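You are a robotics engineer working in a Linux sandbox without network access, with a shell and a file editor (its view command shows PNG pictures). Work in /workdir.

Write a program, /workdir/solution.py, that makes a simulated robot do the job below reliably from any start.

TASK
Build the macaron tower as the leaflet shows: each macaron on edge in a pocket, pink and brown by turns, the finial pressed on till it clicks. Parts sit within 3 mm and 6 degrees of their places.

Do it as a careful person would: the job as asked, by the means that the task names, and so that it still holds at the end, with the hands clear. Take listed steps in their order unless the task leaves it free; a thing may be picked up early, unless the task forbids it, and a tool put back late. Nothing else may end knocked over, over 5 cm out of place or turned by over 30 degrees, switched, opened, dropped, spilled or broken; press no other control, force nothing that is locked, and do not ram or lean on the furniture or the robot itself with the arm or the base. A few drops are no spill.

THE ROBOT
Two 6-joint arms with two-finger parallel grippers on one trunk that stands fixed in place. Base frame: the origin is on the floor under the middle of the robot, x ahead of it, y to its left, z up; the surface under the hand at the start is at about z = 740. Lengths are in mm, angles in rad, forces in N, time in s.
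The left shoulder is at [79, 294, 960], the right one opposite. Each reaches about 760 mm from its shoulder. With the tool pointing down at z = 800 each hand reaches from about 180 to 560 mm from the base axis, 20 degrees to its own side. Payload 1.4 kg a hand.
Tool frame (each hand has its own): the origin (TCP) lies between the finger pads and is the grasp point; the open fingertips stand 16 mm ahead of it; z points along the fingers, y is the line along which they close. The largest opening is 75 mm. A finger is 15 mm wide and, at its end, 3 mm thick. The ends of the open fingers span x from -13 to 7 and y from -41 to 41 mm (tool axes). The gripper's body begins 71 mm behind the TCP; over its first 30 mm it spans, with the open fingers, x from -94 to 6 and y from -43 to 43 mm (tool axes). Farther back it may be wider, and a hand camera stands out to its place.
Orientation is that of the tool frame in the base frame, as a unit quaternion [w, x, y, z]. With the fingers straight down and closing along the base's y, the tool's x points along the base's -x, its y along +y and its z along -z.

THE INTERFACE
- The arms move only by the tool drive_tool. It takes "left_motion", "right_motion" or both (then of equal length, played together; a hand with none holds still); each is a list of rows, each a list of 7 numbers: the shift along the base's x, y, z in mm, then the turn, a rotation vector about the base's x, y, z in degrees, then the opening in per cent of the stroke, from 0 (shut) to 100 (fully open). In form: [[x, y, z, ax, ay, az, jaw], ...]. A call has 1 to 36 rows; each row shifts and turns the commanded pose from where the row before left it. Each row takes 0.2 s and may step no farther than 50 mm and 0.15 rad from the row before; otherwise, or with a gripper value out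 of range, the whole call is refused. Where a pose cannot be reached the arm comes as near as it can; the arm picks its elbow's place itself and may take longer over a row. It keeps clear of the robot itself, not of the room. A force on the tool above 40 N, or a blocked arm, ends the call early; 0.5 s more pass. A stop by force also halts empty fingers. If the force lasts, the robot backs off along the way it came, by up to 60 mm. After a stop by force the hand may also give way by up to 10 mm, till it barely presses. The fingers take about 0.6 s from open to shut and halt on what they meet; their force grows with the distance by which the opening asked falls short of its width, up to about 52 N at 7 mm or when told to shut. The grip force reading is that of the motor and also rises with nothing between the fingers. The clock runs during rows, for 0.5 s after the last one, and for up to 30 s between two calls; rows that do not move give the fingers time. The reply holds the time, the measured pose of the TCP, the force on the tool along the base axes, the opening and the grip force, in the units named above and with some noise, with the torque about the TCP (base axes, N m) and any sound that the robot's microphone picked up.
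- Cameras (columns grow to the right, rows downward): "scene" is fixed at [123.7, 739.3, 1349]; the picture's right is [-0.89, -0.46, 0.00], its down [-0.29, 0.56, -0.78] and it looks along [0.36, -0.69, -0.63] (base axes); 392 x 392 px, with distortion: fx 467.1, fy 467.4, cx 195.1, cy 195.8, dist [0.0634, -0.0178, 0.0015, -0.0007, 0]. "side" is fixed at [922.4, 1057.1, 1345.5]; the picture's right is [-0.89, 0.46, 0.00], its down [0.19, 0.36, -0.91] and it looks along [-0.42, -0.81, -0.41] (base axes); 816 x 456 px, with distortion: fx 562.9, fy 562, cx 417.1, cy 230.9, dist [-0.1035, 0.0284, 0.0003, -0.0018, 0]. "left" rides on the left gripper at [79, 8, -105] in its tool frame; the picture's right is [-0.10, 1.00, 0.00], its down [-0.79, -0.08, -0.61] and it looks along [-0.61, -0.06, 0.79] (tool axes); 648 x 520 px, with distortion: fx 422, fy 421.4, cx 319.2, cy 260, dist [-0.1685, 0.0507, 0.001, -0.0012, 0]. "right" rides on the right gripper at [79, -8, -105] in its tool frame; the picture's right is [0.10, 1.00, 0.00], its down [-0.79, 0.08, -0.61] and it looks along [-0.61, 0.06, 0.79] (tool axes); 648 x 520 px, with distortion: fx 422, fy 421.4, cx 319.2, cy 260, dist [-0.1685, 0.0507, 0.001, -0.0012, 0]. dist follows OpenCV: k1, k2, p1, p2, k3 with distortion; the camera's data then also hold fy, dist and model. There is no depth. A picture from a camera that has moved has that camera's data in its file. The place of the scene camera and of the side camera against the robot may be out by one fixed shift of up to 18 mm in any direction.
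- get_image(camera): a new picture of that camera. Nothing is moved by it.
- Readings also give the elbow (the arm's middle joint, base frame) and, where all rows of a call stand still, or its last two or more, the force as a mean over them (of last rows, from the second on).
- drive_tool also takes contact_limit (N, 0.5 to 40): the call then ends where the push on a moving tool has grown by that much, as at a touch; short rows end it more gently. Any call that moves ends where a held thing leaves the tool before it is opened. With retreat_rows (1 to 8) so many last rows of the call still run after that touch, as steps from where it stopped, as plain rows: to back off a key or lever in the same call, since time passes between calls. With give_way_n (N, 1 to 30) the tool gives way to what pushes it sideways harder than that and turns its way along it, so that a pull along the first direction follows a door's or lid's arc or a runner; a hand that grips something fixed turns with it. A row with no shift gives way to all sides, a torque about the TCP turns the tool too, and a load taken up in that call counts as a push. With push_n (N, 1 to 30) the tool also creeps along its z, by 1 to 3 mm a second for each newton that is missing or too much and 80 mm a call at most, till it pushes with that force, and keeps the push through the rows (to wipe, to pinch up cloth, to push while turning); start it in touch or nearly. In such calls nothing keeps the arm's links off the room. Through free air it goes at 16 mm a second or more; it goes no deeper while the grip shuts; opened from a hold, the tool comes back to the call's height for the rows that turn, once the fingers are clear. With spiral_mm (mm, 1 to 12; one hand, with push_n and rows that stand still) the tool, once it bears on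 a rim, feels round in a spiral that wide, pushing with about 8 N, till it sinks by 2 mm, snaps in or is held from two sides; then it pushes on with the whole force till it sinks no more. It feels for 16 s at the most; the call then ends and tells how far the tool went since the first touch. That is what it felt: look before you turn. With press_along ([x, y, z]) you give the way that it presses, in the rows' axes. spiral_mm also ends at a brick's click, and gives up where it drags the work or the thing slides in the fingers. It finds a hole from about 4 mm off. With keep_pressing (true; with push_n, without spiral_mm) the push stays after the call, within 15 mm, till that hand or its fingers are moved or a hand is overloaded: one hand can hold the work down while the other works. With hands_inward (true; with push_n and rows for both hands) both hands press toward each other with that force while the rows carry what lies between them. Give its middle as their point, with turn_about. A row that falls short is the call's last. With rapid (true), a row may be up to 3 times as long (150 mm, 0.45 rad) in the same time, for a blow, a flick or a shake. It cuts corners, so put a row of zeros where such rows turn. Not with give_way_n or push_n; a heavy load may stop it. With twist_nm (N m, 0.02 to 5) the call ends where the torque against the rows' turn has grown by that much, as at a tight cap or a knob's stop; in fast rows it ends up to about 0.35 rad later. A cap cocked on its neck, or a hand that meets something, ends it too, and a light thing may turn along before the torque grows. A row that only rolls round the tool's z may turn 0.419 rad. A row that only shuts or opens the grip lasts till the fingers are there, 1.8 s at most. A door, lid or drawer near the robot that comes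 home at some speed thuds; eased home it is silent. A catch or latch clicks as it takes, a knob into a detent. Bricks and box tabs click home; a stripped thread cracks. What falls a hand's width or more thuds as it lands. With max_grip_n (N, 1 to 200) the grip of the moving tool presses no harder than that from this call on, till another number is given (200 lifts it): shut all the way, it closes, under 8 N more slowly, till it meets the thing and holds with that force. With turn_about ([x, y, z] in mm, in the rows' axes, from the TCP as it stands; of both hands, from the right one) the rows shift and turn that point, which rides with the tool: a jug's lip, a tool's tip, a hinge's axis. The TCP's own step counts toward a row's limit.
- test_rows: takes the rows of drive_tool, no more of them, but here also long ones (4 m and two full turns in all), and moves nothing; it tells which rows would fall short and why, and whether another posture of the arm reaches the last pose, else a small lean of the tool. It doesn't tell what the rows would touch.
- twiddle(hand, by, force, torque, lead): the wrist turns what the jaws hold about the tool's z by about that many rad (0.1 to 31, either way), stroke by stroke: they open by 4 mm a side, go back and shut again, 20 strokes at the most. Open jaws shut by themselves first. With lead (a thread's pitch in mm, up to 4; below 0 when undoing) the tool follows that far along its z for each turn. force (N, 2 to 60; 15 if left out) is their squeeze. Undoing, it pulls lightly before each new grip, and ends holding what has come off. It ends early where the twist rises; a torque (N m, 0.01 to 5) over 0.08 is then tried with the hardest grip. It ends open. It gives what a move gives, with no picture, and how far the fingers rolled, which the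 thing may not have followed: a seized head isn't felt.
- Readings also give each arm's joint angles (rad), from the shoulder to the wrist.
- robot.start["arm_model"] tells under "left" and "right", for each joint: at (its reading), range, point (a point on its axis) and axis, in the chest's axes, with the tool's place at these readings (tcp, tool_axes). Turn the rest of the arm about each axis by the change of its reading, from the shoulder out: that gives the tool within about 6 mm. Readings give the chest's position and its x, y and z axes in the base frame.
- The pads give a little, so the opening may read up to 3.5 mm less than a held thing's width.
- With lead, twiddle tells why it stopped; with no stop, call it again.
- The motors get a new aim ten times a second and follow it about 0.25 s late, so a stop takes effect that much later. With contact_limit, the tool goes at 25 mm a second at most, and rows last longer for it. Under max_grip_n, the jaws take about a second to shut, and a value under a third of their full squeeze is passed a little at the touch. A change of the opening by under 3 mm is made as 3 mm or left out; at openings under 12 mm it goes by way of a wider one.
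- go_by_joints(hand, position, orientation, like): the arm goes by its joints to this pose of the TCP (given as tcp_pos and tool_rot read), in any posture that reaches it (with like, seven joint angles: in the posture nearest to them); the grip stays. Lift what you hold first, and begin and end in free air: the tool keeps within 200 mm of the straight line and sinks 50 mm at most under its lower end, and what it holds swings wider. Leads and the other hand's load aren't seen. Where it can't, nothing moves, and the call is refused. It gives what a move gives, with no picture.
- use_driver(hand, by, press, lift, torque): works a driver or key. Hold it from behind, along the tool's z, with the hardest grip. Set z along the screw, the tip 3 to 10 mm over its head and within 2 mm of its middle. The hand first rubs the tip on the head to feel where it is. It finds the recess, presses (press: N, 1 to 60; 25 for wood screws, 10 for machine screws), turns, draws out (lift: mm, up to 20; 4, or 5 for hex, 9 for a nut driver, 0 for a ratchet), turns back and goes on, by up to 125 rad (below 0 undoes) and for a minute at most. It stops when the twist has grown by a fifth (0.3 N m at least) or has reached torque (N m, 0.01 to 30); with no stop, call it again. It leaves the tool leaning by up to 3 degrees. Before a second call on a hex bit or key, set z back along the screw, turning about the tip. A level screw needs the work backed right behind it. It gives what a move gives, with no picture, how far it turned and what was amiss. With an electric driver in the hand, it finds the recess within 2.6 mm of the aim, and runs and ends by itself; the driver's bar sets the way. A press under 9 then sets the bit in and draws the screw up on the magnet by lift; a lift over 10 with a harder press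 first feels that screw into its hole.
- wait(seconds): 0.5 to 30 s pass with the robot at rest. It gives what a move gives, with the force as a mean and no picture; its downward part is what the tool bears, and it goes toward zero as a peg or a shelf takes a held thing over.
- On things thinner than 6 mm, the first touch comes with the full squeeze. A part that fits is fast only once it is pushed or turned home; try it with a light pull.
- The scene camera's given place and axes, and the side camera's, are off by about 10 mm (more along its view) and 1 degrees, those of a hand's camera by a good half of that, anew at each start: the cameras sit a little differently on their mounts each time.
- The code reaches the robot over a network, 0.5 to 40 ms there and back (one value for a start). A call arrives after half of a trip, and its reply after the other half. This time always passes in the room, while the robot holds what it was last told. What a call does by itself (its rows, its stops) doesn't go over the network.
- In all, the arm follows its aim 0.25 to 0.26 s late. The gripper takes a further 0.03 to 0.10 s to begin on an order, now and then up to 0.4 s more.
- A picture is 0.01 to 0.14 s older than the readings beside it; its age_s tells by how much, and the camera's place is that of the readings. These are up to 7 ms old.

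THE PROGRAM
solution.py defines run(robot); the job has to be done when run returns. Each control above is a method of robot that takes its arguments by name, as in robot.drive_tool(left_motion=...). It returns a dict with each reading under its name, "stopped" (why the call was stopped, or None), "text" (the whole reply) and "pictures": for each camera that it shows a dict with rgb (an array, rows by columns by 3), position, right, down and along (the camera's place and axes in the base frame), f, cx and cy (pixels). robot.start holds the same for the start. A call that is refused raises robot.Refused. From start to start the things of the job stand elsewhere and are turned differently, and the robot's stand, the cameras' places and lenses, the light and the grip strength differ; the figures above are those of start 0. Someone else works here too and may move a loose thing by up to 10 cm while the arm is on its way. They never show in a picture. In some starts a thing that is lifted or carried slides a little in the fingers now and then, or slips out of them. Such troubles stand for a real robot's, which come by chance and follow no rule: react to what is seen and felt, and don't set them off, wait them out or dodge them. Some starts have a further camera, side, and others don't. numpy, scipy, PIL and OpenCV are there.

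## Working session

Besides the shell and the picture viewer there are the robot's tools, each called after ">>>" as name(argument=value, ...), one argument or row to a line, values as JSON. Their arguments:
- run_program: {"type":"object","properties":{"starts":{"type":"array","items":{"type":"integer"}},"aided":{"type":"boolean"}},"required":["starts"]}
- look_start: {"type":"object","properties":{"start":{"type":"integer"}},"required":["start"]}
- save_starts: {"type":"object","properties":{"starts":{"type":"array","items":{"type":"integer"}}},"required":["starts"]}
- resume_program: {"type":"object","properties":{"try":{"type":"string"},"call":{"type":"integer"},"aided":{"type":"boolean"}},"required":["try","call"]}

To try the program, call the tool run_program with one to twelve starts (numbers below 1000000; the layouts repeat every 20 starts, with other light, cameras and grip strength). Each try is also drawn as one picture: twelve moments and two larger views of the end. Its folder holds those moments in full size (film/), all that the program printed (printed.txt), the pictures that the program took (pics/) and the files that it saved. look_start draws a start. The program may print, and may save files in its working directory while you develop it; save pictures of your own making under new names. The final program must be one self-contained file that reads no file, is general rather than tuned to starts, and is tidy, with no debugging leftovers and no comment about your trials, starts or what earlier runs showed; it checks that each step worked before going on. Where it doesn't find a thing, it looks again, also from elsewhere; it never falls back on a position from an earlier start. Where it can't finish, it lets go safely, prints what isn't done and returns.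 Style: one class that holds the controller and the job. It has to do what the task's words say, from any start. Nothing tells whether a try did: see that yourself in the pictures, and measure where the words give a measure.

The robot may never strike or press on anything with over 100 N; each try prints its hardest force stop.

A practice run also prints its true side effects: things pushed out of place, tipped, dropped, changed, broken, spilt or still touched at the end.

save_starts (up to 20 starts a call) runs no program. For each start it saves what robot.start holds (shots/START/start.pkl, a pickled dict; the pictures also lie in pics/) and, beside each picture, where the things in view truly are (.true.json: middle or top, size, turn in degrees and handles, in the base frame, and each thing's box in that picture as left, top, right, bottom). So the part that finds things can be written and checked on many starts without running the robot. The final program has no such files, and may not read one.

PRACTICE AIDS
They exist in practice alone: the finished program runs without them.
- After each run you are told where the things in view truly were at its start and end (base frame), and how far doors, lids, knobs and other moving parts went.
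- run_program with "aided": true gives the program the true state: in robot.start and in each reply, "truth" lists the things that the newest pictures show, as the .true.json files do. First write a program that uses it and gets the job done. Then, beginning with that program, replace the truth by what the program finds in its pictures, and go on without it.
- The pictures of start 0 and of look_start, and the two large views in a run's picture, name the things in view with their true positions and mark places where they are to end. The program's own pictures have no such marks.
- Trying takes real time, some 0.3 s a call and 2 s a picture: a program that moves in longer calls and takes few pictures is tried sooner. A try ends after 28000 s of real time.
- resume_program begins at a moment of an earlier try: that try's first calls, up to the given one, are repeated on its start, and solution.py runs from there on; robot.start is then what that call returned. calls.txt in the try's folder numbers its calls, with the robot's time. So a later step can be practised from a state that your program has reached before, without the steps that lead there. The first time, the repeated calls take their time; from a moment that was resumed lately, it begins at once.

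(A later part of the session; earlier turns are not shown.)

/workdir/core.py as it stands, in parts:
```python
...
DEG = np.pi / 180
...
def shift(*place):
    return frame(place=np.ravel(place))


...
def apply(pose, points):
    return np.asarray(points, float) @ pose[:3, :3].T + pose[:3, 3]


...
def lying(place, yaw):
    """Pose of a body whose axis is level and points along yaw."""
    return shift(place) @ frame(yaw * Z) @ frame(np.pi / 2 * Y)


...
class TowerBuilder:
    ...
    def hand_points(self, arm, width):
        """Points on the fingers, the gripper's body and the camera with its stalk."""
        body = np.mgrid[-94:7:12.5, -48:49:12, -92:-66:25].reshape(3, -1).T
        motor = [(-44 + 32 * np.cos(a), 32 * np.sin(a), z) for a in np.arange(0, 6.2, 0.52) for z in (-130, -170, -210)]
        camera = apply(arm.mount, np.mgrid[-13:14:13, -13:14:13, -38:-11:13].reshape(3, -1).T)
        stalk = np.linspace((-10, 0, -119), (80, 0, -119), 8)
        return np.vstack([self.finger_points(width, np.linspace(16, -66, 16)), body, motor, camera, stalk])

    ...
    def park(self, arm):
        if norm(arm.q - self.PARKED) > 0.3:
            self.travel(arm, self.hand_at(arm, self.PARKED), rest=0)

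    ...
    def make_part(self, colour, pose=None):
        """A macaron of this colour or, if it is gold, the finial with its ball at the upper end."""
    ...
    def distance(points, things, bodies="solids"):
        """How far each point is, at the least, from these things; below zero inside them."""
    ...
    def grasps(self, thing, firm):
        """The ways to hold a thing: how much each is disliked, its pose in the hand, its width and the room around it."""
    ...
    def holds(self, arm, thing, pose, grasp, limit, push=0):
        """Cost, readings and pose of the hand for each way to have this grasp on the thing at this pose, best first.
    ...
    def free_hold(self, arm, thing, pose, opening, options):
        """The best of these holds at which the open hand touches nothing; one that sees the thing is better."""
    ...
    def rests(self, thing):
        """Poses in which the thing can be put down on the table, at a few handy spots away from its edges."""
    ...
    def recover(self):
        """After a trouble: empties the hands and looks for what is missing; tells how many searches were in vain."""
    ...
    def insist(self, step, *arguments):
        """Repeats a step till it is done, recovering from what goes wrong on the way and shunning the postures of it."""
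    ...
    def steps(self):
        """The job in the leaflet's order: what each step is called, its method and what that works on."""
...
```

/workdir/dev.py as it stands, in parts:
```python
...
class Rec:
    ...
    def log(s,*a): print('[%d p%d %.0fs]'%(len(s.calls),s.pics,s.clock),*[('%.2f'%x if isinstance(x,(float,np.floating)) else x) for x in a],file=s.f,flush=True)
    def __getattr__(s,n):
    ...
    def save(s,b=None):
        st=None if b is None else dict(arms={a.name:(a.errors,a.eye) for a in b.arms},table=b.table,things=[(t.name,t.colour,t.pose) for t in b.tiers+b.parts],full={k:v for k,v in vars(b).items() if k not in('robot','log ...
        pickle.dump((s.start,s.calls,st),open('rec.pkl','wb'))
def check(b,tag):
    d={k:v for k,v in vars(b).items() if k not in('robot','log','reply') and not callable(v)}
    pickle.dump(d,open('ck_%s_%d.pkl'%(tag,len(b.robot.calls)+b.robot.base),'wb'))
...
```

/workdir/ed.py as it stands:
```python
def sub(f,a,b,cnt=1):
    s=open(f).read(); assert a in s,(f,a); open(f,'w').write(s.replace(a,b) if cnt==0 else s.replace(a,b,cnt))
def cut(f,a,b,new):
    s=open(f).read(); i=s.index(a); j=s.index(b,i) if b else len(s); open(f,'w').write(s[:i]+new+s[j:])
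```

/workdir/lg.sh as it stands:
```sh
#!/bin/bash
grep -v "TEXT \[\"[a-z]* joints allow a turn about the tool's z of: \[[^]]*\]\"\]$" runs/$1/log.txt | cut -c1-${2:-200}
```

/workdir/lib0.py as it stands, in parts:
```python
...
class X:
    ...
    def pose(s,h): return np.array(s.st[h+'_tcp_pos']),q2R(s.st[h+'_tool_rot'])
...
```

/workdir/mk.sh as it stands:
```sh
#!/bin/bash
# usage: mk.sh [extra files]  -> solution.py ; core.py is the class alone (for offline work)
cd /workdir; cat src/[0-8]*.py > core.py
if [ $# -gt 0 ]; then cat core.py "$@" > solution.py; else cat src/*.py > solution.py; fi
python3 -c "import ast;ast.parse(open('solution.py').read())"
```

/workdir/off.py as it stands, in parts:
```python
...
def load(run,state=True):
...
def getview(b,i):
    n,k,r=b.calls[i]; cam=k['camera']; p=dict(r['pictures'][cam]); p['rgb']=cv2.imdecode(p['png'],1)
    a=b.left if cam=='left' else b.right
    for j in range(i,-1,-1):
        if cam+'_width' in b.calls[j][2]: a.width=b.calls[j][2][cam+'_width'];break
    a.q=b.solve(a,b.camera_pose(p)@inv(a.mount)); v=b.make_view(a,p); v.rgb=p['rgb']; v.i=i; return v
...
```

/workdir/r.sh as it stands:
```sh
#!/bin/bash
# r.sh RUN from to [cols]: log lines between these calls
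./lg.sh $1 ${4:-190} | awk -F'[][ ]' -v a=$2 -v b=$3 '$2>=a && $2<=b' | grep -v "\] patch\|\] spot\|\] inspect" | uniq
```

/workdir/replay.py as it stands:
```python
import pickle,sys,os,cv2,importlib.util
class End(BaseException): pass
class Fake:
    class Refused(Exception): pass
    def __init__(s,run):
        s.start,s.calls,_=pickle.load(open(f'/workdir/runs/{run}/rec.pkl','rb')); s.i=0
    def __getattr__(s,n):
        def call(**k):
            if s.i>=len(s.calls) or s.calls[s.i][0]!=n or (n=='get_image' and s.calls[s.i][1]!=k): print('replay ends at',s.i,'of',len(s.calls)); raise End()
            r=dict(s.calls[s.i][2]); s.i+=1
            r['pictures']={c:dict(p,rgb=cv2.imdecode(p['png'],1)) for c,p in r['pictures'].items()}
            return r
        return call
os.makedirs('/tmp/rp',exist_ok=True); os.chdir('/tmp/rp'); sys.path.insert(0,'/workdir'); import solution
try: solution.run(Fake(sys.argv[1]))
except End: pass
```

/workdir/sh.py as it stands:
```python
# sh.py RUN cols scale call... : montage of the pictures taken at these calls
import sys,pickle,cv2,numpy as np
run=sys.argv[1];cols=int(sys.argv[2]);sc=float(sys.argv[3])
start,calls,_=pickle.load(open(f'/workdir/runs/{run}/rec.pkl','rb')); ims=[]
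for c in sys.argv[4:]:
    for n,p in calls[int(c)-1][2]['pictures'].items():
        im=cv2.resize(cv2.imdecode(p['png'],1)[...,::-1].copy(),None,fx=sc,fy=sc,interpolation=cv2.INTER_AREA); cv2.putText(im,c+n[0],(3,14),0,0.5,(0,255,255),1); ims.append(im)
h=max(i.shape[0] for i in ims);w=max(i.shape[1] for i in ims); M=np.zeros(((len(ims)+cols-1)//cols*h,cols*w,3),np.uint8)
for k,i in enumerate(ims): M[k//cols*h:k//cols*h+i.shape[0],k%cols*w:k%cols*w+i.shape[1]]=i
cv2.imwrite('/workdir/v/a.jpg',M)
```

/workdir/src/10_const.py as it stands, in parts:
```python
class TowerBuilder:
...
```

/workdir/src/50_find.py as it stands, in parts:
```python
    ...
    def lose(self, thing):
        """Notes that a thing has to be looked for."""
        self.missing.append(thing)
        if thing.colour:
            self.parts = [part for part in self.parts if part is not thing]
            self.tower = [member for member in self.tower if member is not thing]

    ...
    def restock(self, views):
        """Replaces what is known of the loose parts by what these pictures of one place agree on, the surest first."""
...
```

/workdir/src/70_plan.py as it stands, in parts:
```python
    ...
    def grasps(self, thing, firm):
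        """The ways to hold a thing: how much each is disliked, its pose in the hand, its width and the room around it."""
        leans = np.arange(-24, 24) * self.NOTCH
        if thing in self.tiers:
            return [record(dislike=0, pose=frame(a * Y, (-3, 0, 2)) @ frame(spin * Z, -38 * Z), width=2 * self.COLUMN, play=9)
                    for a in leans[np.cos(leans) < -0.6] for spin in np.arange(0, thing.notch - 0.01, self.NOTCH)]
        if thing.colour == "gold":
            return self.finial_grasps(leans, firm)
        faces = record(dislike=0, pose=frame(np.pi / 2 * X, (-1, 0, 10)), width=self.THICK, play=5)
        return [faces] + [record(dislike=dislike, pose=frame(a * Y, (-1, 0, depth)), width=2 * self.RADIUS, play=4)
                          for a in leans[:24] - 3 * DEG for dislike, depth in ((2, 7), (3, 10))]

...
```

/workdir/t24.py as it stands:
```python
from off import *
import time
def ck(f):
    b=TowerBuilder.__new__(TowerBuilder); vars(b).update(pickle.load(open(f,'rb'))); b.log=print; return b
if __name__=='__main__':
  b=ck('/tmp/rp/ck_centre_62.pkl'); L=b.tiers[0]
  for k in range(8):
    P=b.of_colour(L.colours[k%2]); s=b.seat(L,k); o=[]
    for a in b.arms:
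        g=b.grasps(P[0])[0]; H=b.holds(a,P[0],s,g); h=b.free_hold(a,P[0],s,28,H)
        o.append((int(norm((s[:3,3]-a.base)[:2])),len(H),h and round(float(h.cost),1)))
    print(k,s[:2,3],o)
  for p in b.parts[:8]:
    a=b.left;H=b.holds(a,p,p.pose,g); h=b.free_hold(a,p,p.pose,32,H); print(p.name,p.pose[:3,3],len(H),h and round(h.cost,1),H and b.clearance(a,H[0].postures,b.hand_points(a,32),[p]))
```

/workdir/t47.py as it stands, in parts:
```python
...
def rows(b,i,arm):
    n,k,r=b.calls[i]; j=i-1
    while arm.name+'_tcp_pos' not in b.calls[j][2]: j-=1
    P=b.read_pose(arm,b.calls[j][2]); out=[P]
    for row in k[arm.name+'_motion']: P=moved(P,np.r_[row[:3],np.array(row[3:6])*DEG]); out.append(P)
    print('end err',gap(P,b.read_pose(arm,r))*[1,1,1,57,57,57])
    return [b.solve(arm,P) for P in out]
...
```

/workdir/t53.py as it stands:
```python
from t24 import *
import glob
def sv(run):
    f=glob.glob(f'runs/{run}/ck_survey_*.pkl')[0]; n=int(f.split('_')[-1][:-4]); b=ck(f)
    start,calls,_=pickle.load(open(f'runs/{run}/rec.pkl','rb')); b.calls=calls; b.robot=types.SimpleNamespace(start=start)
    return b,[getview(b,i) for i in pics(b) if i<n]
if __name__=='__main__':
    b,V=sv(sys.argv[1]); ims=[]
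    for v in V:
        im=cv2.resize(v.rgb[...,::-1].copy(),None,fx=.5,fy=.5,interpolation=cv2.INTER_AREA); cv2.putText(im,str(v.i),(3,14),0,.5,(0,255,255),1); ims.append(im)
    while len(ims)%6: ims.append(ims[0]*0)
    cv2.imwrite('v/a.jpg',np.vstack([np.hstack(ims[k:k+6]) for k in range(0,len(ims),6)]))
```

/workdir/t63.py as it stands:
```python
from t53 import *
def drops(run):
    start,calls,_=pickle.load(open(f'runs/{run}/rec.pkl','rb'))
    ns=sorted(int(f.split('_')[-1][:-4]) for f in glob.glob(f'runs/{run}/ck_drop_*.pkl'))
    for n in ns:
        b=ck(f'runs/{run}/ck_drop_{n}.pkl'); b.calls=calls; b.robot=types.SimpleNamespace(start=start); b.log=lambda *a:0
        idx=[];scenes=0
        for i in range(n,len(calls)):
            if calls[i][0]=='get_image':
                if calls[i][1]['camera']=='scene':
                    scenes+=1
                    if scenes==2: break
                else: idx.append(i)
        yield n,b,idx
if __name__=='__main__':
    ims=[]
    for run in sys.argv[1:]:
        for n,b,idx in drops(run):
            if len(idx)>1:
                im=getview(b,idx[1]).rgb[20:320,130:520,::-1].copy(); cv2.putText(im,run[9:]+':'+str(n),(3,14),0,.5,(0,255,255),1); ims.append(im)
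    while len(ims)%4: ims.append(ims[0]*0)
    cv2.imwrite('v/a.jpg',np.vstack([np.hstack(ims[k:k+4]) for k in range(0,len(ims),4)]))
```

```bash
cd /workdir && cat > t67.py <<'E'
from t63 import *
import multiprocessing as mp,os
def state(a):
    run,k=a; f=f'v/st_{run}_{k}.pkl'
    if not os.path.exists(f):
        n,b,idx=list(drops(run))[k]
        b.trays=[t for t in b.trays if t.name!='mess']; b.home=None
        b.restock([getview(b,i) for i in idx[1:]])
        pickle.dump({k:v for k,v in vars(b).items() if k not in('robot','log','calls')},open(f,'wb'))
    return ck(f)
def case(a):
    b=state(a); out=[]
    for p in b.parts:
        if p.colour!='gold' and (abs(p.pose[2,2])>.15):
            best=(-99,None);cost=99
            for arm in b.arms:
                for g in b.grasps(p,False):
                    H=b.holds(arm,p,p.pose,g,12)
                    h=b.free_hold(arm,p,p.pose,g.width+2*g.play,H)
                    if h: cost=min(cost,h.cost+g.dislike)
                    for o in H[:12] if cost==99 else []:
                        pts=apply(o.hand,b.hand_points(arm,g.width+2*g.play))
                        d=[(b.distance(pts,[t]).min(),t.name) for t in b.things if t is not p and norm(t.pose[:3,3]-p.pose[:3,3])<250]
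                        best=max(best,min(d)+(g.width,round(float(o.cost))))
            if cost==99: out.append('%s%d:z%d %.1f %s'%(p.colour[0],np.arccos(abs(p.pose[2,2]))/DEG,p.pose[2,3]-b.table,best[0],best[1:]))
    return a[0][9:],a[1],out
A=[(f'032_start{s}',k) for s,ks in {0:(6,7),2:(2,6),4:(6,7),6:(3,7),10:(0,7)}.items() for k in ks]
if __name__=='__main__':
    for r in mp.Pool(2).map(case,A,1): print(r)
E
export OMP_NUM_THREADS=1 OPENBLAS_NUM_THREADS=1; time timeout 560 python3 t67.py
```

```text
('0', 6, ["b1:z10 0.8 ('tray', 41.0, 0)", "b31:z16 -0.8 ('tray', 41.0, 0)"])
('0', 7, ["b32:z15 -1.2 ('tray', 41.0, 0)"])
('2', 2, ["g71:z27 -0.7 ('green macaron', 41.0, 3)"])
('2', 6, ["p73:z25 1.5 ('pink macaron', 41.0, 0)"])
('4', 6, ["b2:z10 0.9 ('tray', 41.0, 0)"])
('4', 7, ["b11:z14 0.1 ('brown macaron', 41.0, 2)"])
('6', 3, ["b23:z19 0.2 ('tray', 41.0, 0)"])
('6', 7, ["b23:z19 0.2 ('tray', 41.0, 0)", "b42:z23 -2.6 ('pink macaron', 41.0, 8)"])
('10', 0, ["p22:z42 -0.1 ('large tier', 41.0, 5)"])
('10', 7, ["p21:z41 -1.2 ('large tier', 41.0, 5)"])
real	2m47.152s
user	4m31.642s
sys	0m15.711s
```

```bash
cd /workdir && cat > /tmp/p4.py <<'E'
from ed import *
sub('src/70_plan.py','((2, 7), (3, 10))]','((2, 7), (3, 10), (5, 13))]')
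E
PYTHONPATH=/workdir python3 /tmp/p4.py && cat > e10.py <<'E'
class Dropper(Rec):
    cut=None
    def drive_tool(s,**k):
        if s.cut is not None:
            key=[a for a in k if a.endswith('_motion')][0]; rows=k[key]; n=3+int(s.cut*max(len(rows)-7,1))
            k[key]=rows[:n]+[r[:6]+[s.open] for r in rows[n:n+3]]; s.cut=None
            r=Rec.__getattr__(s,'drive_tool')(**k); s.log('INJECTED',n,len(rows),r[key[:-6]+'tcp_pos']); r=dict(r); r['stopped']='injected drop'; return r
        return Rec.__getattr__(s,'drive_tool')(**k)
class Clumsy(TowerBuilder):
    def take(s,way):
        TowerBuilder.take(s,way)
        if way.thing is s.tiers[0]: return
        kind='macaron' if 'macaron' in way.thing.name else way.thing.name
        s.seen[kind]=s.seen.get(kind,0)+1
        if s.seen[kind] in s.when.get(kind,()):
            s.robot.cut=s.rng.random()**1.5; s.robot.open=(way.arm.width+8)/75*100
NAMES=['survey','centre','large','stackm','medium','stacks','small','crown','last']
def run(robot):
    R=Dropper(robot); b=Clumsy(R); b.log=R.log
    b.rng=g=np.random.default_rng(int(abs(robot.start['left_tcp_pos'][0])*10)+SEED); b.seen={}
    b.when={'macaron':(int(g.integers(1,8)),int(g.integers(11,16)),int(g.integers(18,22))),['finial','medium tier','small tier'][int(g.integers(3))]:(1,)}
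    b.log('WHEN',b.when)
    try:
        for name,step in zip(NAMES,b.steps()):
            b.insist(*step[1:]); b.log('DONE',name,b.tiers[0].pose[:3,3]); check(b,name)
        for a in b.arms: b.park(a)
        print('BUILT')
    except Exception: b.log(traceback.format_exc()); print('EXC')
    finally: R.save(b)
E
echo "SEED=0" > v/seed.py; ./mk.sh dev.py v/seed.py e10.py && timeout 300 python3 replay.py 031_start45; grep -v "refit\|held\|rival" /tmp/rp/log.txt | tail -12 | cut -c1-200
```

```text
replay ends at 76 of 290
[49 p22 116s] left medium tier 119 1.00 [ 1.28  0.07  5.34  0.01 -0.    1.05]
[49 p22 116s] cal [2.11 3.46 3.55 1.48 2.12 2.35 1.01 1.51 2.36 2.98 2.38 1.72 2.37 1.67 2.81 2.05 1.63 1.43 1.91 3.57 0.73 3.82 3.3  1.42]
[49 p22 116s] FOOT [634.67 -24.58 741.07] -0.01 0.08 0.08
[49 p22 116s] FOOT [ 652.39 -663.13  741.07] -0.07 0.07 0.07
[49 p22 116s] FOUND 18 [array([406.39, -72.58, 767.07]), array([457.56, 213.1 , 745.07]), array([ 618.1 , -368.87,  745.07]), array([ 505.02, -452.74,  752.79])] 741.07
[49 p22 116s] DONE survey [406.39 -72.58 767.07]
[49 p22 116s] WAY right large tier [406.39 -72.58 767.07] 0.02 22.00 [ 0.6   0.88  1.27  1.08  1.61 -0.4 ] [ 0.76  0.67  1.65  0.91  1.61 -0.24] False False
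[57 p23 158s] took large tier [-0.27  0.31 -0.51 -0.01  0.25  0.24] 21.70 50.00
[61 p24 165s] spot large tier 131 0.93 [334.5  -57.2  768.78]
[61 p24 165s] DONE centre [334.5  -57.2  768.75]
[61 p24 165s] WAY left pink macaron [246.2  162.03 764.89] 1.39 22.00 [ 0.8   0.33  2.36  0.45  1.59 -0.75] [ 0.84  1.    1.03  0.91  1.41 -0.75] False False
[69 p25 187s] took pink macaron [ 0.14  0.66 -0.29  0.14  0.21 -0.11] 21.30 1.90
```

```bash
cd /workdir && cat > t68.py <<'E'
from t63 import *
import itertools
for run,k in (('032_start10',0),('032_start2',3)):
    n,b,idx=list(drops(run))[k]; b.trays=[t for t in b.trays if t.name!='mess']; b.home=None
    V=itertools.cycle([getview(b,i) for i in idx[1:] or idx]); cnt=[0]
    def watch(*a,**k): cnt[0]+=1; return next(V)
    b.watch=watch; b.sweep=lambda arm:iter([next(V)]); b.empty_hand=lambda a:0
    b.log=lambda *a:print(*a) if a[0]=='STUDIED' else 0
    b.lose(b.make_part('pink',shift(330,-50,760))); t=time.time(); print(b.recover(),cnt,time.time()-t)
E
export OMP_NUM_THREADS=1; timeout 500 python3 t68.py | cut -c1-220
```

```text
STUDIED [330. -50. 760.] [('p', [329.0, -53.0, 784.0], 22)] []
0 [3] 7.257366180419922
STUDIED [330. -50. 760.] [] ['pink', 'green']
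1 [15] 2.813046455383301
```

>>> run_program(
  starts=[1,3,5,7,9,11],
  aided=true,
)

```text
start 1: the program ran to its end; ended at 736 s after 326 calls; force stops 0; side effects: mac large6 on the floor; picture: runs/033_start1/film.png
truly, at the start (base frame, mm): large tier middle [448.0, -108.0, 785.0], turned 87.0 degrees; pink macaron middle [366.0, 91.0, 765.0], turned -91.0 degrees; brown macaron middle [422.0, 90.0, 765.0], turned -91.0 degrees; pink macaron middle [366.0, 157.0, 765.0], turned -91.0 degrees; brown macaron middle [422.0, 156.0, 765.0], turned -91.0 degrees; pink macaron middle [367.0, 223.0, 765.0], turned -91.0 degrees; brown macaron middle [423.0, 222.0, 765.0], turned -91.0 degrees; pink macaron middle [367.0, 289.0, 765.0], turned -91.0 degrees; brown macaron middle [423.0, 288.0, 765.0], turned -91.0 degrees; medium tier middle [557.0, 109.0, 774.0], turned 170.0 degrees; green macaron middle [421.0, -442.0, 765.0], turned -84.0 degrees; green macaron middle [414.0, -377.0, 765.0], turned -84.0 degrees; green macaron middle [407.0, -311.0, 765.0], turned -84.0 degrees; green macaron middle [365.0, -448.0, 765.0], turned -84.0 degrees; green macaron middle [358.0, -383.0, 765.0], turned -84.0 degrees; green macaron middle [351.0, -317.0, 765.0], turned -84.0 degrees
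truly, at the end (base frame, mm): large tier middle [416.0, -81.0, 785.0], turned 94.0 degrees; pink macaron middle [463.0, -22.0, 787.0], turned -41.0 degrees; brown macaron middle [492.0, -73.0, 787.0], turned 94.0 degrees; pink macaron middle [359.0, -31.0, 787.0], turned -129.0 degrees; brown macaron middle [420.0, -157.0, 787.0], turned -175.0 degrees; pink macaron middle [472.0, -131.0, 787.0], turned -131.0 degrees; brown macaron middle [423.0, 223.0, 765.0], turned -90.0 degrees; pink macaron middle [-66.0, 2375.0, 21.0], turned -128.0 degrees; brown macaron middle [423.0, 289.0, 765.0], turned -90.0 degrees; medium tier middle [557.0, 109.0, 774.0], turned 170.0 degrees; green macaron middle [421.0, -442.0, 765.0], turned -84.0 degrees; green macaron middle [414.0, -377.0, 765.0], turned -84.0 degrees; green macaron middle [407.0, -311.0, 765.0], turned -84.0 degrees; green macaron middle [365.0, -448.0, 765.0], turned -84.0 degrees; green macaron middle [351.0, -317.0, 765.0], turned -84.0 degrees; small tier middle [733.0, -437.0, 774.0], turned -79.0 degrees
EXC

start 3: the program ran to its end; ended at 1270 s after 595 calls; force stops 0; side effects: none; picture: runs/033_start3/film.png
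truly, at the start (base frame, mm): large tier middle [452.0, 101.0, 785.0], turned -75.0 degrees; pink macaron middle [348.0, 285.0, 765.0], turned -91.0 degrees; brown macaron middle [404.0, 284.0, 765.0], turned -91.0 degrees; pink macaron middle [348.0, 351.0, 765.0], turned -91.0 degrees; brown macaron middle [404.0, 350.0, 765.0], turned -91.0 degrees; pink macaron middle [349.0, 417.0, 765.0], turned -91.0 degrees; brown macaron middle [405.0, 416.0, 765.0], turned -91.0 degrees; pink macaron middle [350.0, 483.0, 765.0], turned -91.0 degrees; brown macaron middle [406.0, 482.0, 765.0], turned -91.0 degrees; medium tier middle [543.0, 345.0, 774.0], turned -95.0 degrees; green macaron middle [418.0, -205.0, 765.0], turned -89.0 degrees; green macaron middle [417.0, -139.0, 765.0], turned -89.0 degrees; green macaron middle [415.0, -73.0, 765.0], turned -89.0 degrees; green macaron middle [362.0, -207.0, 765.0], turned -89.0 degrees; green macaron middle [361.0, -141.0, 765.0], turned -89.0 degrees; green macaron middle [359.0, -75.0, 765.0], turned -89.0 degrees
truly, at the end (base frame, mm): large tier middle [428.0, 92.0, 785.0], turned -81.0 degrees; pink macaron middle [353.0, 80.0, 787.0], turned 99.0 degrees; brown macaron middle [491.0, 48.0, 787.0], turned 54.0 degrees; pink macaron middle [440.0, 23.0, 784.0], turned -170.0 degrees; brown macaron middle [384.0, 31.0, 787.0], turned 144.0 degrees; pink macaron middle [417.0, 167.0, 787.0], turned -171.0 degrees; brown macaron middle [367.0, 137.0, 787.0], turned -126.0 degrees; pink macaron middle [504.0, 106.0, 787.0], turned 99.0 degrees; brown macaron middle [473.0, 153.0, 787.0], turned 144.0 degrees; medium tier middle [428.0, 92.0, 852.0], turned -169.0 degrees; green macaron middle [384.0, 56.0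, 843.0], turned 132.0 degrees; green macaron middle [375.0, 109.0, 843.0], turned -108.0 degrees; green macaron middle [468.0, 130.0, 843.0], turned -49.0 degrees; green macaron middle [419.0, 148.0, 843.0], turned 11.0 degrees; green macaron middle [439.0, 38.0, 843.0], turned -169.0 degrees; green macaron middle [481.0, 73.0, 843.0], turned 72.0 degrees
EXC

start 5: the program ran to its end; ended at 989 s after 446 calls; force stops 0; side effects: none; picture: runs/033_start5/film.png
truly, at the start (base frame, mm): large tier middle [399.0, -82.0, 785.0], turned 0.0 degrees; pink macaron middle [246.0, 92.0, 765.0], turned -91.0 degrees; brown macaron middle [302.0, 91.0, 765.0], turned -91.0 degrees; pink macaron middle [247.0, 158.0, 765.0], turned -91.0 degrees; brown macaron middle [303.0, 157.0, 765.0], turned -91.0 degrees; pink macaron middle [247.0, 224.0, 765.0], turned -91.0 degrees; brown macaron middle [303.0, 223.0, 765.0], turned -91.0 degrees; pink macaron middle [248.0, 290.0, 765.0], turned -91.0 degrees; brown macaron middle [304.0, 289.0, 765.0], turned -91.0 degrees; medium tier middle [460.0, 201.0, 774.0], turned 6.0 degrees; green macaron middle [340.0, -454.0, 765.0], turned -92.0 degrees; green macaron middle [342.0, -388.0, 765.0], turned -92.0 degrees; green macaron middle [345.0, -322.0, 765.0], turned -92.0 degrees; green macaron middle [284.0, -452.0, 765.0], turned -92.0 degrees; green macaron middle [286.0, -386.0, 765.0], turned -92.0 degrees; green macaron middle [289.0, -320.0, 765.0], turned -92.0 degrees
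truly, at the end (base frame, mm): large tier middle [331.0, -66.0, 785.0], turned 0.0 degrees; pink macaron middle [384.0, -122.0, 787.0], turned -135.0 degrees; brown macaron middle [329.0, -143.0, 787.0], turned 180.0 degrees; pink macaron middle [276.0, -121.0, 787.0], turned -45.0 degrees; brown macaron middle [406.0, -64.0, 787.0], turned -90.0 degrees; pink macaron middle [384.0, -13.0, 787.0], turned -45.0 degrees; brown macaron middle [254.0, -66.0, 787.0], turned -90.0 degrees; pink macaron middle [278.0, -11.0, 787.0], turned -135.0 degrees; brown macaron middle [333.0, 10.0, 787.0], turned -1.0 degrees; medium tier middle [331.0, -66.0, 852.0], turned -135.0 degrees; green macaron middle [385.0, -53.0, 843.0], turned 105.0 degrees; green macaron middle [340.0, -393.0, 765.0], turned -91.0 degrees; green macaron middle [341.0, -327.0, 765.0], turned -91.0 degrees; green macaron middle [277.0, -82.0, 843.0], turned 105.0 degrees; green macaron middle [253.0, -389.0, 756.0], turned -90.0 degrees; green macaron middle [285.0, -326.0, 765.0], turned -91.0 degrees
EXC

start 7: the program ran to its end; ended at 1246 s after 598 calls; force stops 0; side effects: none; picture: runs/033_start7/film.png
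truly, at the start (base frame, mm): large tier middle [451.0, 8.0, 785.0], turned 87.0 degrees; pink macaron middle [326.0, 172.0, 765.0], turned -82.0 degrees; brown macaron middle [381.0, 179.0, 765.0], turned -82.0 degrees; pink macaron middle [317.0, 237.0, 765.0], turned -82.0 degrees; brown macaron middle [373.0, 245.0, 765.0], turned -82.0 degrees; pink macaron middle [308.0, 302.0, 765.0], turned -82.0 degrees; brown macaron middle [364.0, 310.0, 765.0], turned -82.0 degrees; pink macaron middle [299.0, 368.0, 765.0], turned -82.0 degrees; brown macaron middle [355.0, 375.0, 765.0], turned -82.0 degrees; medium tier middle [533.0, 308.0, 774.0], turned 85.0 degrees; green macaron middle [354.0, -282.0, 765.0], turned -87.0 degrees; green macaron middle [351.0, -216.0, 765.0], turned -87.0 degrees; green macaron middle [347.0, -150.0, 765.0], turned -87.0 degrees; green macaron middle [298.0, -284.0, 765.0], turned -87.0 degrees; green macaron middle [295.0, -219.0, 765.0], turned -87.0 degrees; green macaron middle [291.0, -153.0, 765.0], turned -87.0 degrees
truly, at the end (base frame, mm): large tier middle [373.0, 10.0, 785.0], turned 77.0 degrees; pink macaron middle [435.0, 52.0, 787.0], turned -57.0 degrees; brown macaron middle [447.0, -5.0, 787.0], turned 77.0 degrees; pink macaron middle [310.0, -31.0, 787.0], turned -58.0 degrees; brown macaron middle [300.0, 29.0, 787.0], turned -103.0 degrees; pink macaron middle [331.0, 75.0, 787.0], turned 33.0 degrees; brown macaron middle [389.0, 83.0, 787.0], turned -13.0 degrees; pink macaron middle [415.0, -53.0, 787.0], turned 32.0 degrees; brown macaron middle [358.0, -63.0, 787.0], turned 166.0 degrees; medium tier middle [373.0, 10.0, 852.0], turned 62.0 degrees; green macaron middle [423.0, -14.0, 843.0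], turned 62.0 degrees; green macaron middle [324.0, 39.0, 843.0], turned 62.0 degrees; green macaron middle [373.0, -46.0, 843.0], turned 2.0 degrees; green macaron middle [373.0, 66.0, 843.0], turned 2.0 degrees; green macaron middle [326.0, -19.0, 843.0], turned -58.0 degrees; green macaron middle [422.0, 38.0, 843.0], turned -58.0 degrees
BUILT

start 9: the program ran to its end; ended at 1518 s after 601 calls; force stops 0; side effects: none; picture: runs/033_start9/film.png
truly, at the start (base frame, mm): large tier middle [428.0, 13.0, 785.0], turned 89.0 degrees; pink macaron middle [381.0, 186.0, 765.0], turned -88.0 degrees; brown macaron middle [437.0, 188.0, 765.0], turned -88.0 degrees; pink macaron middle [379.0, 252.0, 765.0], turned -88.0 degrees; brown macaron middle [435.0, 254.0, 765.0], turned -88.0 degrees; pink macaron middle [377.0, 318.0, 765.0], turned -88.0 degrees; brown macaron middle [433.0, 320.0, 765.0], turned -88.0 degrees; pink macaron middle [375.0, 384.0, 765.0], turned -88.0 degrees; brown macaron middle [431.0, 386.0, 765.0], turned -88.0 degrees; medium tier middle [605.0, 289.0, 774.0], turned -102.0 degrees; green macaron middle [419.0, -313.0, 765.0], turned -84.0 degrees; green macaron middle [412.0, -247.0, 765.0], turned -84.0 degrees; green macaron middle [406.0, -182.0, 765.0], turned -84.0 degrees; green macaron middle [363.0, -319.0, 765.0], turned -84.0 degrees; green macaron middle [356.0, -253.0, 765.0], turned -84.0 degrees; green macaron middle [350.0, -187.0, 765.0], turned -84.0 degrees
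truly, at the end (base frame, mm): large tier middle [414.0, -8.0, 785.0], turned 88.0 degrees; pink macaron middle [411.0, -85.0, 787.0], turned -3.0 degrees; brown macaron middle [471.0, 41.0, 787.0], turned -47.0 degrees; pink macaron middle [415.0, 68.0, 787.0], turned -1.0 degrees; brown macaron middle [465.0, -64.0, 787.0], turned -138.0 degrees; pink macaron middle [338.0, -5.0, 787.0], turned 88.0 degrees; brown macaron middle [363.0, 49.0, 787.0], turned 41.0 degrees; pink macaron middle [490.0, -12.0, 787.0], turned -92.0 degrees; brown macaron middle [361.0, -61.0, 787.0], turned 133.0 degrees; medium tier middle [414.0, -9.0, 852.0], turned -92.0 degrees; green macaron middle [386.0, 41.0, 843.0], turned 28.0 degrees; green macaron middle [612.0, -64.0, 751.0], turned 37.0 degrees; green macaron middle [442.0, 40.0, 843.0], turned -33.0 degrees; green macaron middle [358.0, -6.0, 843.0], turned 88.0 degrees; green macaron middle [438.0, -59.0, 843.0], turned -153.0 degrees; green macaron middle [470.0, -12.0, 843.0], turned -92.0 degrees
EXC

start 11: the program ran to its end; ended at 1331 s after 602 calls; force stops 0; side effects: none; picture: runs/033_start11/film.png
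truly, at the start (base frame, mm): large tier middle [352.0, 9.0, 785.0], turned -98.0 degrees; pink macaron middle [205.0, 182.0, 765.0], turned -95.0 degrees; brown macaron middle [260.0, 178.0, 765.0], turned -95.0 degrees; pink macaron middle [210.0, 248.0, 765.0], turned -95.0 degrees; brown macaron middle [266.0, 243.0, 765.0], turned -95.0 degrees; pink macaron middle [215.0, 314.0, 765.0], turned -95.0 degrees; brown macaron middle [271.0, 309.0, 765.0], turned -95.0 degrees; pink macaron middle [221.0, 380.0, 765.0], turned -95.0 degrees; brown macaron middle [277.0, 375.0, 765.0], turned -95.0 degrees; medium tier middle [449.0, 291.0, 774.0], turned -155.0 degrees; green macaron middle [284.0, -311.0, 765.0], turned -82.0 degrees; green macaron middle [275.0, -245.0, 765.0], turned -82.0 degrees; green macaron middle [266.0, -180.0, 765.0], turned -82.0 degrees; green macaron middle [228.0, -318.0, 765.0], turned -82.0 degrees; green macaron middle [219.0, -253.0, 765.0], turned -82.0 degrees; green macaron middle [211.0, -187.0, 765.0], turned -82.0 degrees
truly, at the end (base frame, mm): large tier middle [331.0, -5.0, 785.0], turned -100.0 degrees; pink macaron middle [316.0, -78.0, 787.0], turned 170.0 degrees; brown macaron middle [285.0, 57.0, 787.0], turned 36.0 degrees; pink macaron middle [343.0, 71.0, 787.0], turned 166.0 degrees; brown macaron middle [376.0, -67.0, 787.0], turned -145.0 degrees; pink macaron middle [255.0, 8.0, 787.0], turned -100.0 degrees; brown macaron middle [269.0, -48.0, 787.0], turned 125.0 degrees; pink macaron middle [406.0, -16.0, 787.0], turned 80.0 degrees; brown macaron middle [393.0, 40.0, 787.0], turned 125.0 degrees; medium tier middle [330.0, -5.0, 852.0], turned 140.0 degrees; green macaron middle [348.0, -59.0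, 843.0], turned 20.0 degrees; green macaron middle [312.0, 49.0, 843.0], turned -161.0 degrees; green macaron middle [366.0, 37.0, 843.0], turned -40.0 degrees; green macaron middle [277.0, 8.0, 843.0], turned 80.0 degrees; green macaron middle [385.0, -17.0, 843.0], turned 80.0 degrees; green macaron middle [296.0, -48.0, 843.0], turned -40.0 degrees
BUILT
```

```bash
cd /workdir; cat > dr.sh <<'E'
#!/bin/bash
for r in "$@"; do echo "== $r"; grep -h "INJECTED\|STUDIED\|TROUBLE\|Error\|DONE [lsm][amet]" runs/$r/log.txt | grep -v "raise\|injected drop" | sed 's/\.0//g; s/  */ /g' | cut -c1-170; done
E
chmod +x dr.sh; ./dr.sh 033_start3 033_start5 033_start9
```

```text
== 033_start3
[90 p29 198s] INJECTED 3 27 [378.4, 393.6, 841]
[97 p32 213s] STUDIED [377.66 389.76 761.68] [] []
[245 p63 480s] DONE large [423.14 85.67 7703]
[268 p67 519s] DONE stackm [423.32 87.54 768.9 ]
[317 p76 605s] INJECTED 16 27 [403.2, 104.4, 967.4]
[319 p76 617s] STUDIED [396.21 104.24 761.68] [] ['green']
[328 p80 645s] STUDIED [509.49 -21. 759.68] [('g', [413, 62, 847], 58)] []
[421 p101 826s] DONE medium [422.69 90.21 7695]
[429 p102 843s] INJECTED 14 24 [435.7, 99.8, 978]
[485 p127 968s] TROUBLE no hand can bring a small tier to its place
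[540 p152 1118s] TROUBLE no hand can bring a small tier to its place
[595 p177 1270s] TROUBLE no hand can bring a small tier to its place
RuntimeError: no hand can bring a small tier to its place
== 033_start5
[110 p33 250s] INJECTED 16 31 [370.2, -4.7, 911.7]
[117 p36 267s] STUDIED [377.78 9.67 760.8 ] [('y', [416, -445, 763], 77), ('b', [594, -50, 752], 0)] []
[124 p39 319s] STUDIED [ 415.9 -4451 762.58] [('b', [594, -50, 752], 0)] []
[131 p42 335s] STUDIED [594.47 -50.13 752.1 ] [('b', [595, -46, 751], 0)] []
[280 p73 608s] DONE large [338.1 -56.73 768.27]
[303 p77 649s] DONE stackm [335.62 -60.55 771.32]
[355 p86 751s] TROUBLE the right arm was stopped: stopped in row 11 (right hand): the held thing left the tool; the commanded pose is now the measured one
[362 p89 767s] STUDIED [ 335.39 -3314 760.8 ] [('g', [267, -382, 757], 30)] []
[366 p91 781s] TROUBLE the right arm has no free way
[372 p94 795s] STUDIED [ 335.39 -3314 760.8 ] [('g', [267, -382, 757], 30)] []
[376 p96 807s] TROUBLE the right arm has no free way
[382 p99 821s] STUDIED [ 335.39 -3314 760.8 ] [('g', [266, -383, 757], 29)] []
[386 p101 833s] TROUBLE the right arm has no free way
[392 p104 847s] STUDIED [ 335.39 -3314 760.8 ] [('g', [267, -383, 757], 30)] []
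[396 p106 859s] TROUBLE the right arm has no free way
[402 p109 873s] STUDIED [ 335.39 -3314 760.8 ] [('g', [267, -382, 758], 30)] []
[406 p111 885s] TROUBLE the right arm has no free way
[412 p114 899s] STUDIED [ 335.39 -3314 760.8 ] [('g', [267, -382, 757], 30)] []
[416 p116 911s] TROUBLE the right arm has no free way
[422 p119 925s] STUDIED [ 335.39 -3314 760.8 ] [('g', [267, -382, 757], 30)] []
[426 p121 937s] TROUBLE the right arm has no free way
[432 p124 951s] STUDIED [ 335.39 -3314 760.8 ] [('g', [266, -383, 757], 30)] []
[436 p126 963s] TROUBLE the right arm has no free way
[442 p129 977s] STUDIED [ 335.39 -3314 760.8 ] [('g', [267, -382, 757], 30)] []
[446 p131 989s] TROUBLE the right arm has no free way
RuntimeError: the right arm has no free way
== 033_start9
[72 p25 183s] INJECTED 6 28 [484.3, 238.3, 845.3]
[79 p28 200s] STUDIED [483.17 231.16 761.62] [('b', [507, 292, 751], 2)] []
[85 p31 245s] STUDIED [5071 291.85 750.85] [('b', [507, 292, 751], 0)] []
[251 p65 557s] DONE large [4158 -13.35 769.87]
[260 p66 570s] TROUBLE the left hand doesn't get down to the medium tier
[270 p67 596s] INJECTED 16 36 [492, 195.2, 885.2]
[313 p74 650s] DONE stackm [412.13 -15.55 771.14]
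[383 p87 777s] INJECTED 17 27 [436.1, -90.4, 922.4]
[390 p90 790s] STUDIED [ 432.71 -102.39 761.62] [('g', [520, -144, 752], 2)] []
[396 p93 820s] STUDIED [ 5208 -144.45 752.41] [('g', [520, -146, 752], 1)] []
[457 p106 979s] TROUBLE no hand can bring a green macaron to its place
[473 p109 1030s] TROUBLE no hand can bring a green macaron to its place
[489 p112 1080s] TROUBLE no hand can bring a green macaron to its place
[501 p113 1129s] TROUBLE the right hand didn't get hold of the green macaron
[507 p116 1140s] STUDIED [539.38 -83.13 742.63] [('g', [535, -95, 752], 2)] []
[523 p120 1217s] TROUBLE the green macaron isn't in the right hand as it should be
[541 p122 1267s] TROUBLE the green macaron isn't in the right hand as it should be
[557 p123 1330s] INJECTED 7 19 [573.4, -30.3, 857.2]
[564 p126 1344s] STUDIED [565.62 -44.81 761.62] [('g', [676, -20, 750], 3), ('g', [662, -33, 764], 57)] []
[571 p129 1386s] STUDIED [675.73 -19.72 7504] [('g', [676, -21, 749], 3)] []
[592 p134 1476s] TROUBLE no hand can bring a green macaron to its place
[601 p135 1518s] TROUBLE the right hand doesn't get down to the green macaron
RuntimeError: the right hand doesn't get down to the green macaron
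```

```bash
cd /workdir && sed -i "s/sed 's\/\\\\.0\/\/g; /sed '/" dr.sh; cat dr.sh; ./r.sh 033_start5 355 372 150 | grep -v rival | head -12; grep -A14 Traceback runs/033_start5/log.txt | grep -v "^    " | cut -c1-100; ./r.sh 033_start9 440 601 175 | grep -v "rival\|examine\|RESULT\|refit medium" | sed 's/  */ /g' | head -48
```

```text
#!/bin/bash
for r in "$@"; do echo "== $r"; grep -h "INJECTED\|STUDIED\|TROUBLE\|Error\|DONE [lsm][amet]" runs/$r/log.txt | grep -v "raise\|injected drop" | sed 's/  */ /g' | cut -c1-170; done
[355 p86 751s] TEXT ['stopped in row 11 (right hand): the held thing left the tool; the commanded pose is now the measured one']
[355 p86 751s] TROUBLE the right arm was stopped: stopped in row 11 (right hand): the held thing left the tool; the commanded pose is now the measured
[362 p89 767s] STUDIED [ 335.39 -331.04  760.8 ] [('g', [267.0, -382.0, 757.0], 30)] []
[366 p91 781s] TROUBLE the right arm has no free way
[372 p94 795s] STUDIED [ 335.39 -331.04  760.8 ] [('g', [267.0, -382.0, 757.0], 30)] []
[446 p131 989s] Traceback (most recent call last):
  File "solution.py", line 1664, in run
  File "solution.py", line 1560, in insist
  File "solution.py", line 1353, in recover
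  File "solution.py", line 940, in search
  File "solution.py", line 919, in study
[441 p103 925s] WAY right green macaron [ 520.41 -145.81 751.6 ] 5.83 41.00 [0.36 0.92 1.35 0.57 1.74 0.54] [0.43 1.03 1.14 0.6 1.59 0.04] False False
[443 p104 961s] refit green macaron 110 1.00 [-1.57 1.41 0.45 -0.03 1.37 0.8 ]
[448 p104 968s] took green macaron [-0.41 0.46 -0.01 -0.27 -0.3 -0.17] 40.20 6.00
[450 p105 972s] held green macaron 71 1.00 [-1.8 0.58 3.19 0.13 -3.86 -0.2 ] 40.20
[457 p106 979s] refit green macaron 110 1.00 [-6.05 -1.61 -3.46 -0.81 1.61 1.04]
[457 p106 979s] TROUBLE no hand can bring a green macaron to its place
[457 p106 979s] WAY right green macaron [536.8 -90.79 752.08] 12.27 41.00 [ 0.41 0.85 1.58 0.11 1.48 -0.13] [0.42 1.11 1.07 0.32 1.58 0.02] False False
[459 p107 1012s] refit green macaron 110 1.00 [-0.91 -0.71 -1.47 -0.58 1.21 0.73]
[464 p107 1019s] took green macaron [ 1.08 0.11 -0.44 0.1 -0.09 -0.1 ] 40.80 3.90
[466 p108 1022s] held green macaron 65 0.94 [-0.84 0.65 0.94 -0.22 -2.92 0.81] 40.80
[473 p109 1030s] refit green macaron 109 1.00 [-0.1 -0.55 0.3 -0.84 2.07 -1.19]
[473 p109 1030s] TROUBLE no hand can bring a green macaron to its place
[473 p109 1030s] WAY right green macaron [608.59 -71.46 753.07] 12.69 41.00 [0.44 1.16 0.93 0.48 1.73 0.25] [ 0.37 0.87 1.52 0.18 1.27 -0.47] False False
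[475 p110 1061s] refit green macaron 110 1.00 [-0.23 1.59 -0.38 0.28 0.2 -0.53]
[480 p110 1068s] took green macaron [ 0.29 0.33 -2.37 0.04 -0.12 -0.14] 40.50 3.80
[482 p111 1072s] held green macaron 63 0.95 [-2.24 0.5 1.81 -0.21 -3.4 0.59] 40.50
[489 p112 1080s] refit green macaron 84 0.79 [ 3.44 6.69 -10.18 -8.85 5.84 0.82]
[489 p112 1080s] TROUBLE no hand can bring a green macaron to its place
[489 p112 1080s] WAY right green macaron [542.32 -83.72 745.1 ] 10.14 41.00 [ 0.43 1. 1.24 0.47 1.44 -0.38] [ 0.39 1.12 1.04 0.36 1.42 -0.22] False False
[491 p113 1112s] refit green macaron 90 0.83 [-0.41 -1.95 -2.49 1.07 -0.38 -2.51]
[499 p113 1126s] took green macaron [-3.66 1.16 0.32 0.18 1.55 -0.04] 48.90 3.30
[501 p113 1129s] TROUBLE the right hand didn't get hold of the green macaron
[507 p116 1140s] STUDIED [539.38 -83.13 742.63] [('g', [535.0, -95.0, 752.0], 2)] []
[509 p117 1173s] WAY right green macaron [535.02 -94.74 751.58] 18.21 41.00 [0.17 1.06 1.34 0.58 0.99 1.91] [ 0.52 0.18 2.52 -0.53 1.18 -0.26] False False
[511 p118 1197s] refit green macaron 76 1.00 [-2.18 -2.04 0.24 -0.08 0.05 0.05]
[516 p118 1203s] took green macaron [ 2.94 0.62 0.11 0.11 -0.42 0.04] 39.90 21.50
[519 p119 1212s] held green macaron 57 0.98 [-0.91 0.18 0.26 0.18 1.85 1.04] 40.20
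[523 p120 1217s] held green macaron 20 0.40 [-2.05 0.42 4.54 -0.02 2.46 -0.01] 40.20
[523 p120 1217s] held green macaron 22 0.42 [-2.16 0.42 4.79 0.01 2.67 0.03] 40.20
[523 p120 1217s] held green macaron 20 0.40 [-1.53 0.19 3.87 -0.09 2.12 0.06] 40.20
[523 p120 1217s] held green macaron 24 0.43 [-2.42 0.58 4.9 0.04 1.11 0.13] 40.20
[523 p120 1217s] TROUBLE the green macaron isn't in the right hand as it should be
[531 p120 1234s] WAY right green macaron [537.14 -97.2 751.4 ] 22.36 41.00 [0.19 1.06 1.28 0.67 1.08 1.93] [ 0.48 0.23 2.64 -0.83 1.1 -0.23] False False
[533 p121 1251s] refit green macaron 65 1.00 [-1.14 3.22 -0.7 -0.01 0.09 -0.26]
[538 p121 1258s] took green macaron [ 0.34 -0.11 -1.02 0.06 -0.1 -0. ] 40.50 3.70
[541 p122 1267s] held green macaron 20 0.43 [-2.64 0.98 5.78 0.03 0.66 0.22] 40.50
[541 p122 1267s] held green macaron 22 0.48 [-2.89 1.07 6.02 0.06 0.09 0.06] 40.50
[541 p122 1267s] held green macaron 22 0.47 [-2.41 0.89 5.56 0.04 1.12 -0.25] 40.50
[541 p122 1267s] held green macaron 22 0.48 [-2.86 1.03 6.04 0.1 -0.15 -0. ] 40.50
[541 p122 1267s] TROUBLE the green macaron isn't in the right hand as it should be
[549 p122 1284s] WAY right green macaron [535.8 -94.75 751.27] 14.50 41.00 [0.44 0.83 1.59 0.13 1.66 0.25] [ 0.49 1.2 0.85 0.49 1.33 -0.36] False False
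[551 p123 1320s] refit green macaron 111 1.00 [-2.53 4.88 -0.35 -2.36 0.73 1.54]
[556 p123 1327s] took green macaron [ 0.34 -0.15 -2.25 -0.11 -0.12 0.05] 40.50 4.70
[557 p123 1330s] TEXT ['heard: thud']
[557 p123 1330s] INJECTED 7 19 [573.4, -30.3, 857.2]
[557 p123 1330s] TROUBLE the right arm was stopped: injected drop
[564 p126 1344s] STUDIED [565.62 -44.81 761.62] [('g', [676.0, -20.0, 750.0], 3), ('g', [662.0, -33.0, 764.0], 57)] []
[571 p129 1386s] STUDIED [675.73 -19.72 750.04] [('g', [676.0, -21.0, 749.0], 3)] []
```

```bash
cd /workdir && cat > t69.py <<'E'
from t53 import *
b=load('033_start9'); b.log=lambda *a:0
g=[p for p in b.parts if p.colour=='green' and p not in b.tower][0]
print(g.pose[:3,3],b.area.reshape(-1,2).round().tolist())
print('rests',[r[:2,3].round().tolist() for r in list(b.rests(g))[::3]])
b.shunned=[]; parts,trays,tiers,room=b.parts,b.trays,b.tiers,b.room
b.parts=[g];b.trays=[];b.tiers=[];b.room=[];arm=b.right
G=[x for x in b.grasps(g,False) if x.dislike==3]
for r in (200,250,300,350,400,450,500,550):
    spot=np.r_[arm.base[:2]+r*np.array([np.cos(.2),np.sin(.2)]),b.table]
    for name,poses in (('flat',[shift(spot+11*Z)]),('edge0',[lying(spot+20.5*Z,.2)]),('edge45',[lying(spot+20.5*Z,.2+.785)]),('edge90',[lying(spot+20.5*Z,.2+1.57)])):
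        row=[]
        for x in G:
            h=b.free_hold(arm,g,poses[0],49,b.holds(arm,g,poses[0],x,30)); row.append('%2d'%h.cost if h else ' .')
        print(r,name.ljust(6),' '.join(row))
E
export OMP_NUM_THREADS=1; python3 t69.py
```

```text
[608.55 -73.62 749.64] [[717.0, 131.0], [654.0, 304.0], [645.0, 316.0], [622.0, 328.0], [438.0, 379.0], [382.0, 380.0], [346.0, -196.0], [350.0, -259.0], [356.0, -328.0], [584.0, -310.0], [680.0, -287.0]]
rests [[570.0, 270.0], [540.0, -90.0], [590.0, 0.0], [570.0, 200.0], [610.0, -70.0], [560.0, 100.0]]
200 flat    0  0  0  1  2  4  6  9  .  .  .  .  .  .  .  .  .  .  .  2  1  0  0  0
200 edge0   .  .  .  .  .  .  3  2  1  0  0  0  0  .  .  .  .  .  .  .  .  .  .  .
200 edge45  .  .  .  .  .  .  3  2  1  0  0  0  0  0  0  1  .  .  .  .  .  .  .  .
200 edge90  .  .  .  .  .  .  3  2  1  0  0  0  0  0  0  1  2  4  .  .  .  .  .  .
250 flat    0  0  0  1  2  4  6  9  .  .  .  .  .  .  .  .  .  .  .  2  1  0  0  0
250 edge0   .  .  .  .  .  .  .  2  1  0  0  0  0  0  .  .  .  .  .  .  .  .  .  .
250 edge45  .  .  .  .  .  .  3  2  1  0  0  0  0  0  0  1  2  4  6  8  .  .  .  .
250 edge90  .  .  .  .  .  .  3  2  1  0  0  0  0  0  0  1  2  4  7  .  .  .  .  .
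300 flat    0  0  0  1  2  4  6  9  .  .  .  .  .  .  .  .  .  .  .  2  1  0  0  0
300 edge0   .  .  .  .  .  .  .  .  2  0  0  0  0  0  0  1  2  4  6  8  .  .  .  .
300 edge45  .  .  .  .  .  .  4  2  1  0  0  0  0  0  0  1  2  4  6  8  .  .  .  .
300 edge90  .  .  .  .  .  .  3  2  1  0  0  0  0  0  0  1  2  4  6  .  .  .  .  .
350 flat    0  0  0  1  2  4  6  9  .  .  .  .  .  .  .  .  .  .  .  2  1  0  0  0
350 edge0   .  .  .  .  .  .  .  .  .  .  0  0  0  0  0  1  2  4  6  8  .  .  .  .
350 edge45  .  .  .  .  .  .  .  .  2  0  0  0  0  0  0  1  2  4  6  8  .  .  .  .
350 edge90  .  .  .  .  .  .  3  2  1  0  0  0  0  0  0  1  2  4  6  9  .  .  .  .
400 flat    0  0  0  1  2  4  6  9  .  .  .  .  .  .  .  .  .  .  .  2  1  0  0  0
400 edge0   .  .  .  .  .  .  .  .  .  .  .  0  0  0  0  1  2  4  6  8  .  .  .  .
400 edge45  .  .  .  .  .  .  .  .  .  .  0  0  0  0  0  1  2  4  6  8  .  .  .  .
400 edge90  .  .  .  .  .  .  3  2  1  0  0  0  0  0  0  1  2  4  6  9  .  .  .  .
450 flat    0  0  0  1  2  4  6  9  .  .  .  .  .  .  .  .  .  .  .  2  1  1  0  0
450 edge0   .  .  .  .  .  .  .  .  .  .  .  .  1  0  0  1  2  4  6  8  .  .  .  .
450 edge45  .  .  .  .  .  .  .  .  .  .  .  2  0  0  0  1  2  4  6  8  .  .  .  .
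450 edge90  .  .  .  .  .  .  4  2  1  1  0  0  0  0  0  1  2  4  6  9  .  .  .  .
500 flat    0  0  0  1  2  4  6  9  .  .  .  .  .  .  .  .  .  .  .  2  1  1  0  0
500 edge0   .  .  .  .  .  .  .  .  .  .  .  .  .  .  0  1  2  4  6  8  .  .  .  .
500 edge45  .  .  .  .  .  .  .  .  .  .  .  .  .  .  1  1  2  4  6  8  .  .  .  .
500 edge90  .  .  .  .  .  .  .  .  .  3  2  1  1  1  1  2  3  5  9  .  .  .  .  .
550 flat    .  .  .  2  2  4  6  9  .  .  .  .  .  .  .  .  .  .  .  3  2  2  2  2
550 edge0   .  .  .  .  .  .  .  .  .  .  .  .  .  .  .  2  2  4  6  8  .  .  .  .
550 edge45  .  .  .  .  .  .  .  .  .  .  .  .  .  .  .  .  3  4  6  8  .  .  .  .
550 edge90  .  .  .  .  .  .  .  .  .  .  .  .  .  .  .  .  .  .  .  .  .  .  .  .
```

```bash
cd /workdir && python3 sh.py 033_start9 4 0.6 489 519 523 541 && cp v/a.jpg v/b.jpg && python3 sh.py 033_start3 4 0.6 $(python3 - <<'E'
import pickle
s,c,_=pickle.load(open('/workdir/runs/033_start3/rec.pkl','rb'))
print(*[i+1 for i in range(429,450) if c[i][0]=='get_image'][:4])
E
) && python3 -c "
import cv2,numpy as np
cv2.imwrite('v/a.jpg',np.vstack([cv2.imread('v/b.jpg'),cv2.imread('v/a.jpg')]))"
```

```text
(no output)
```

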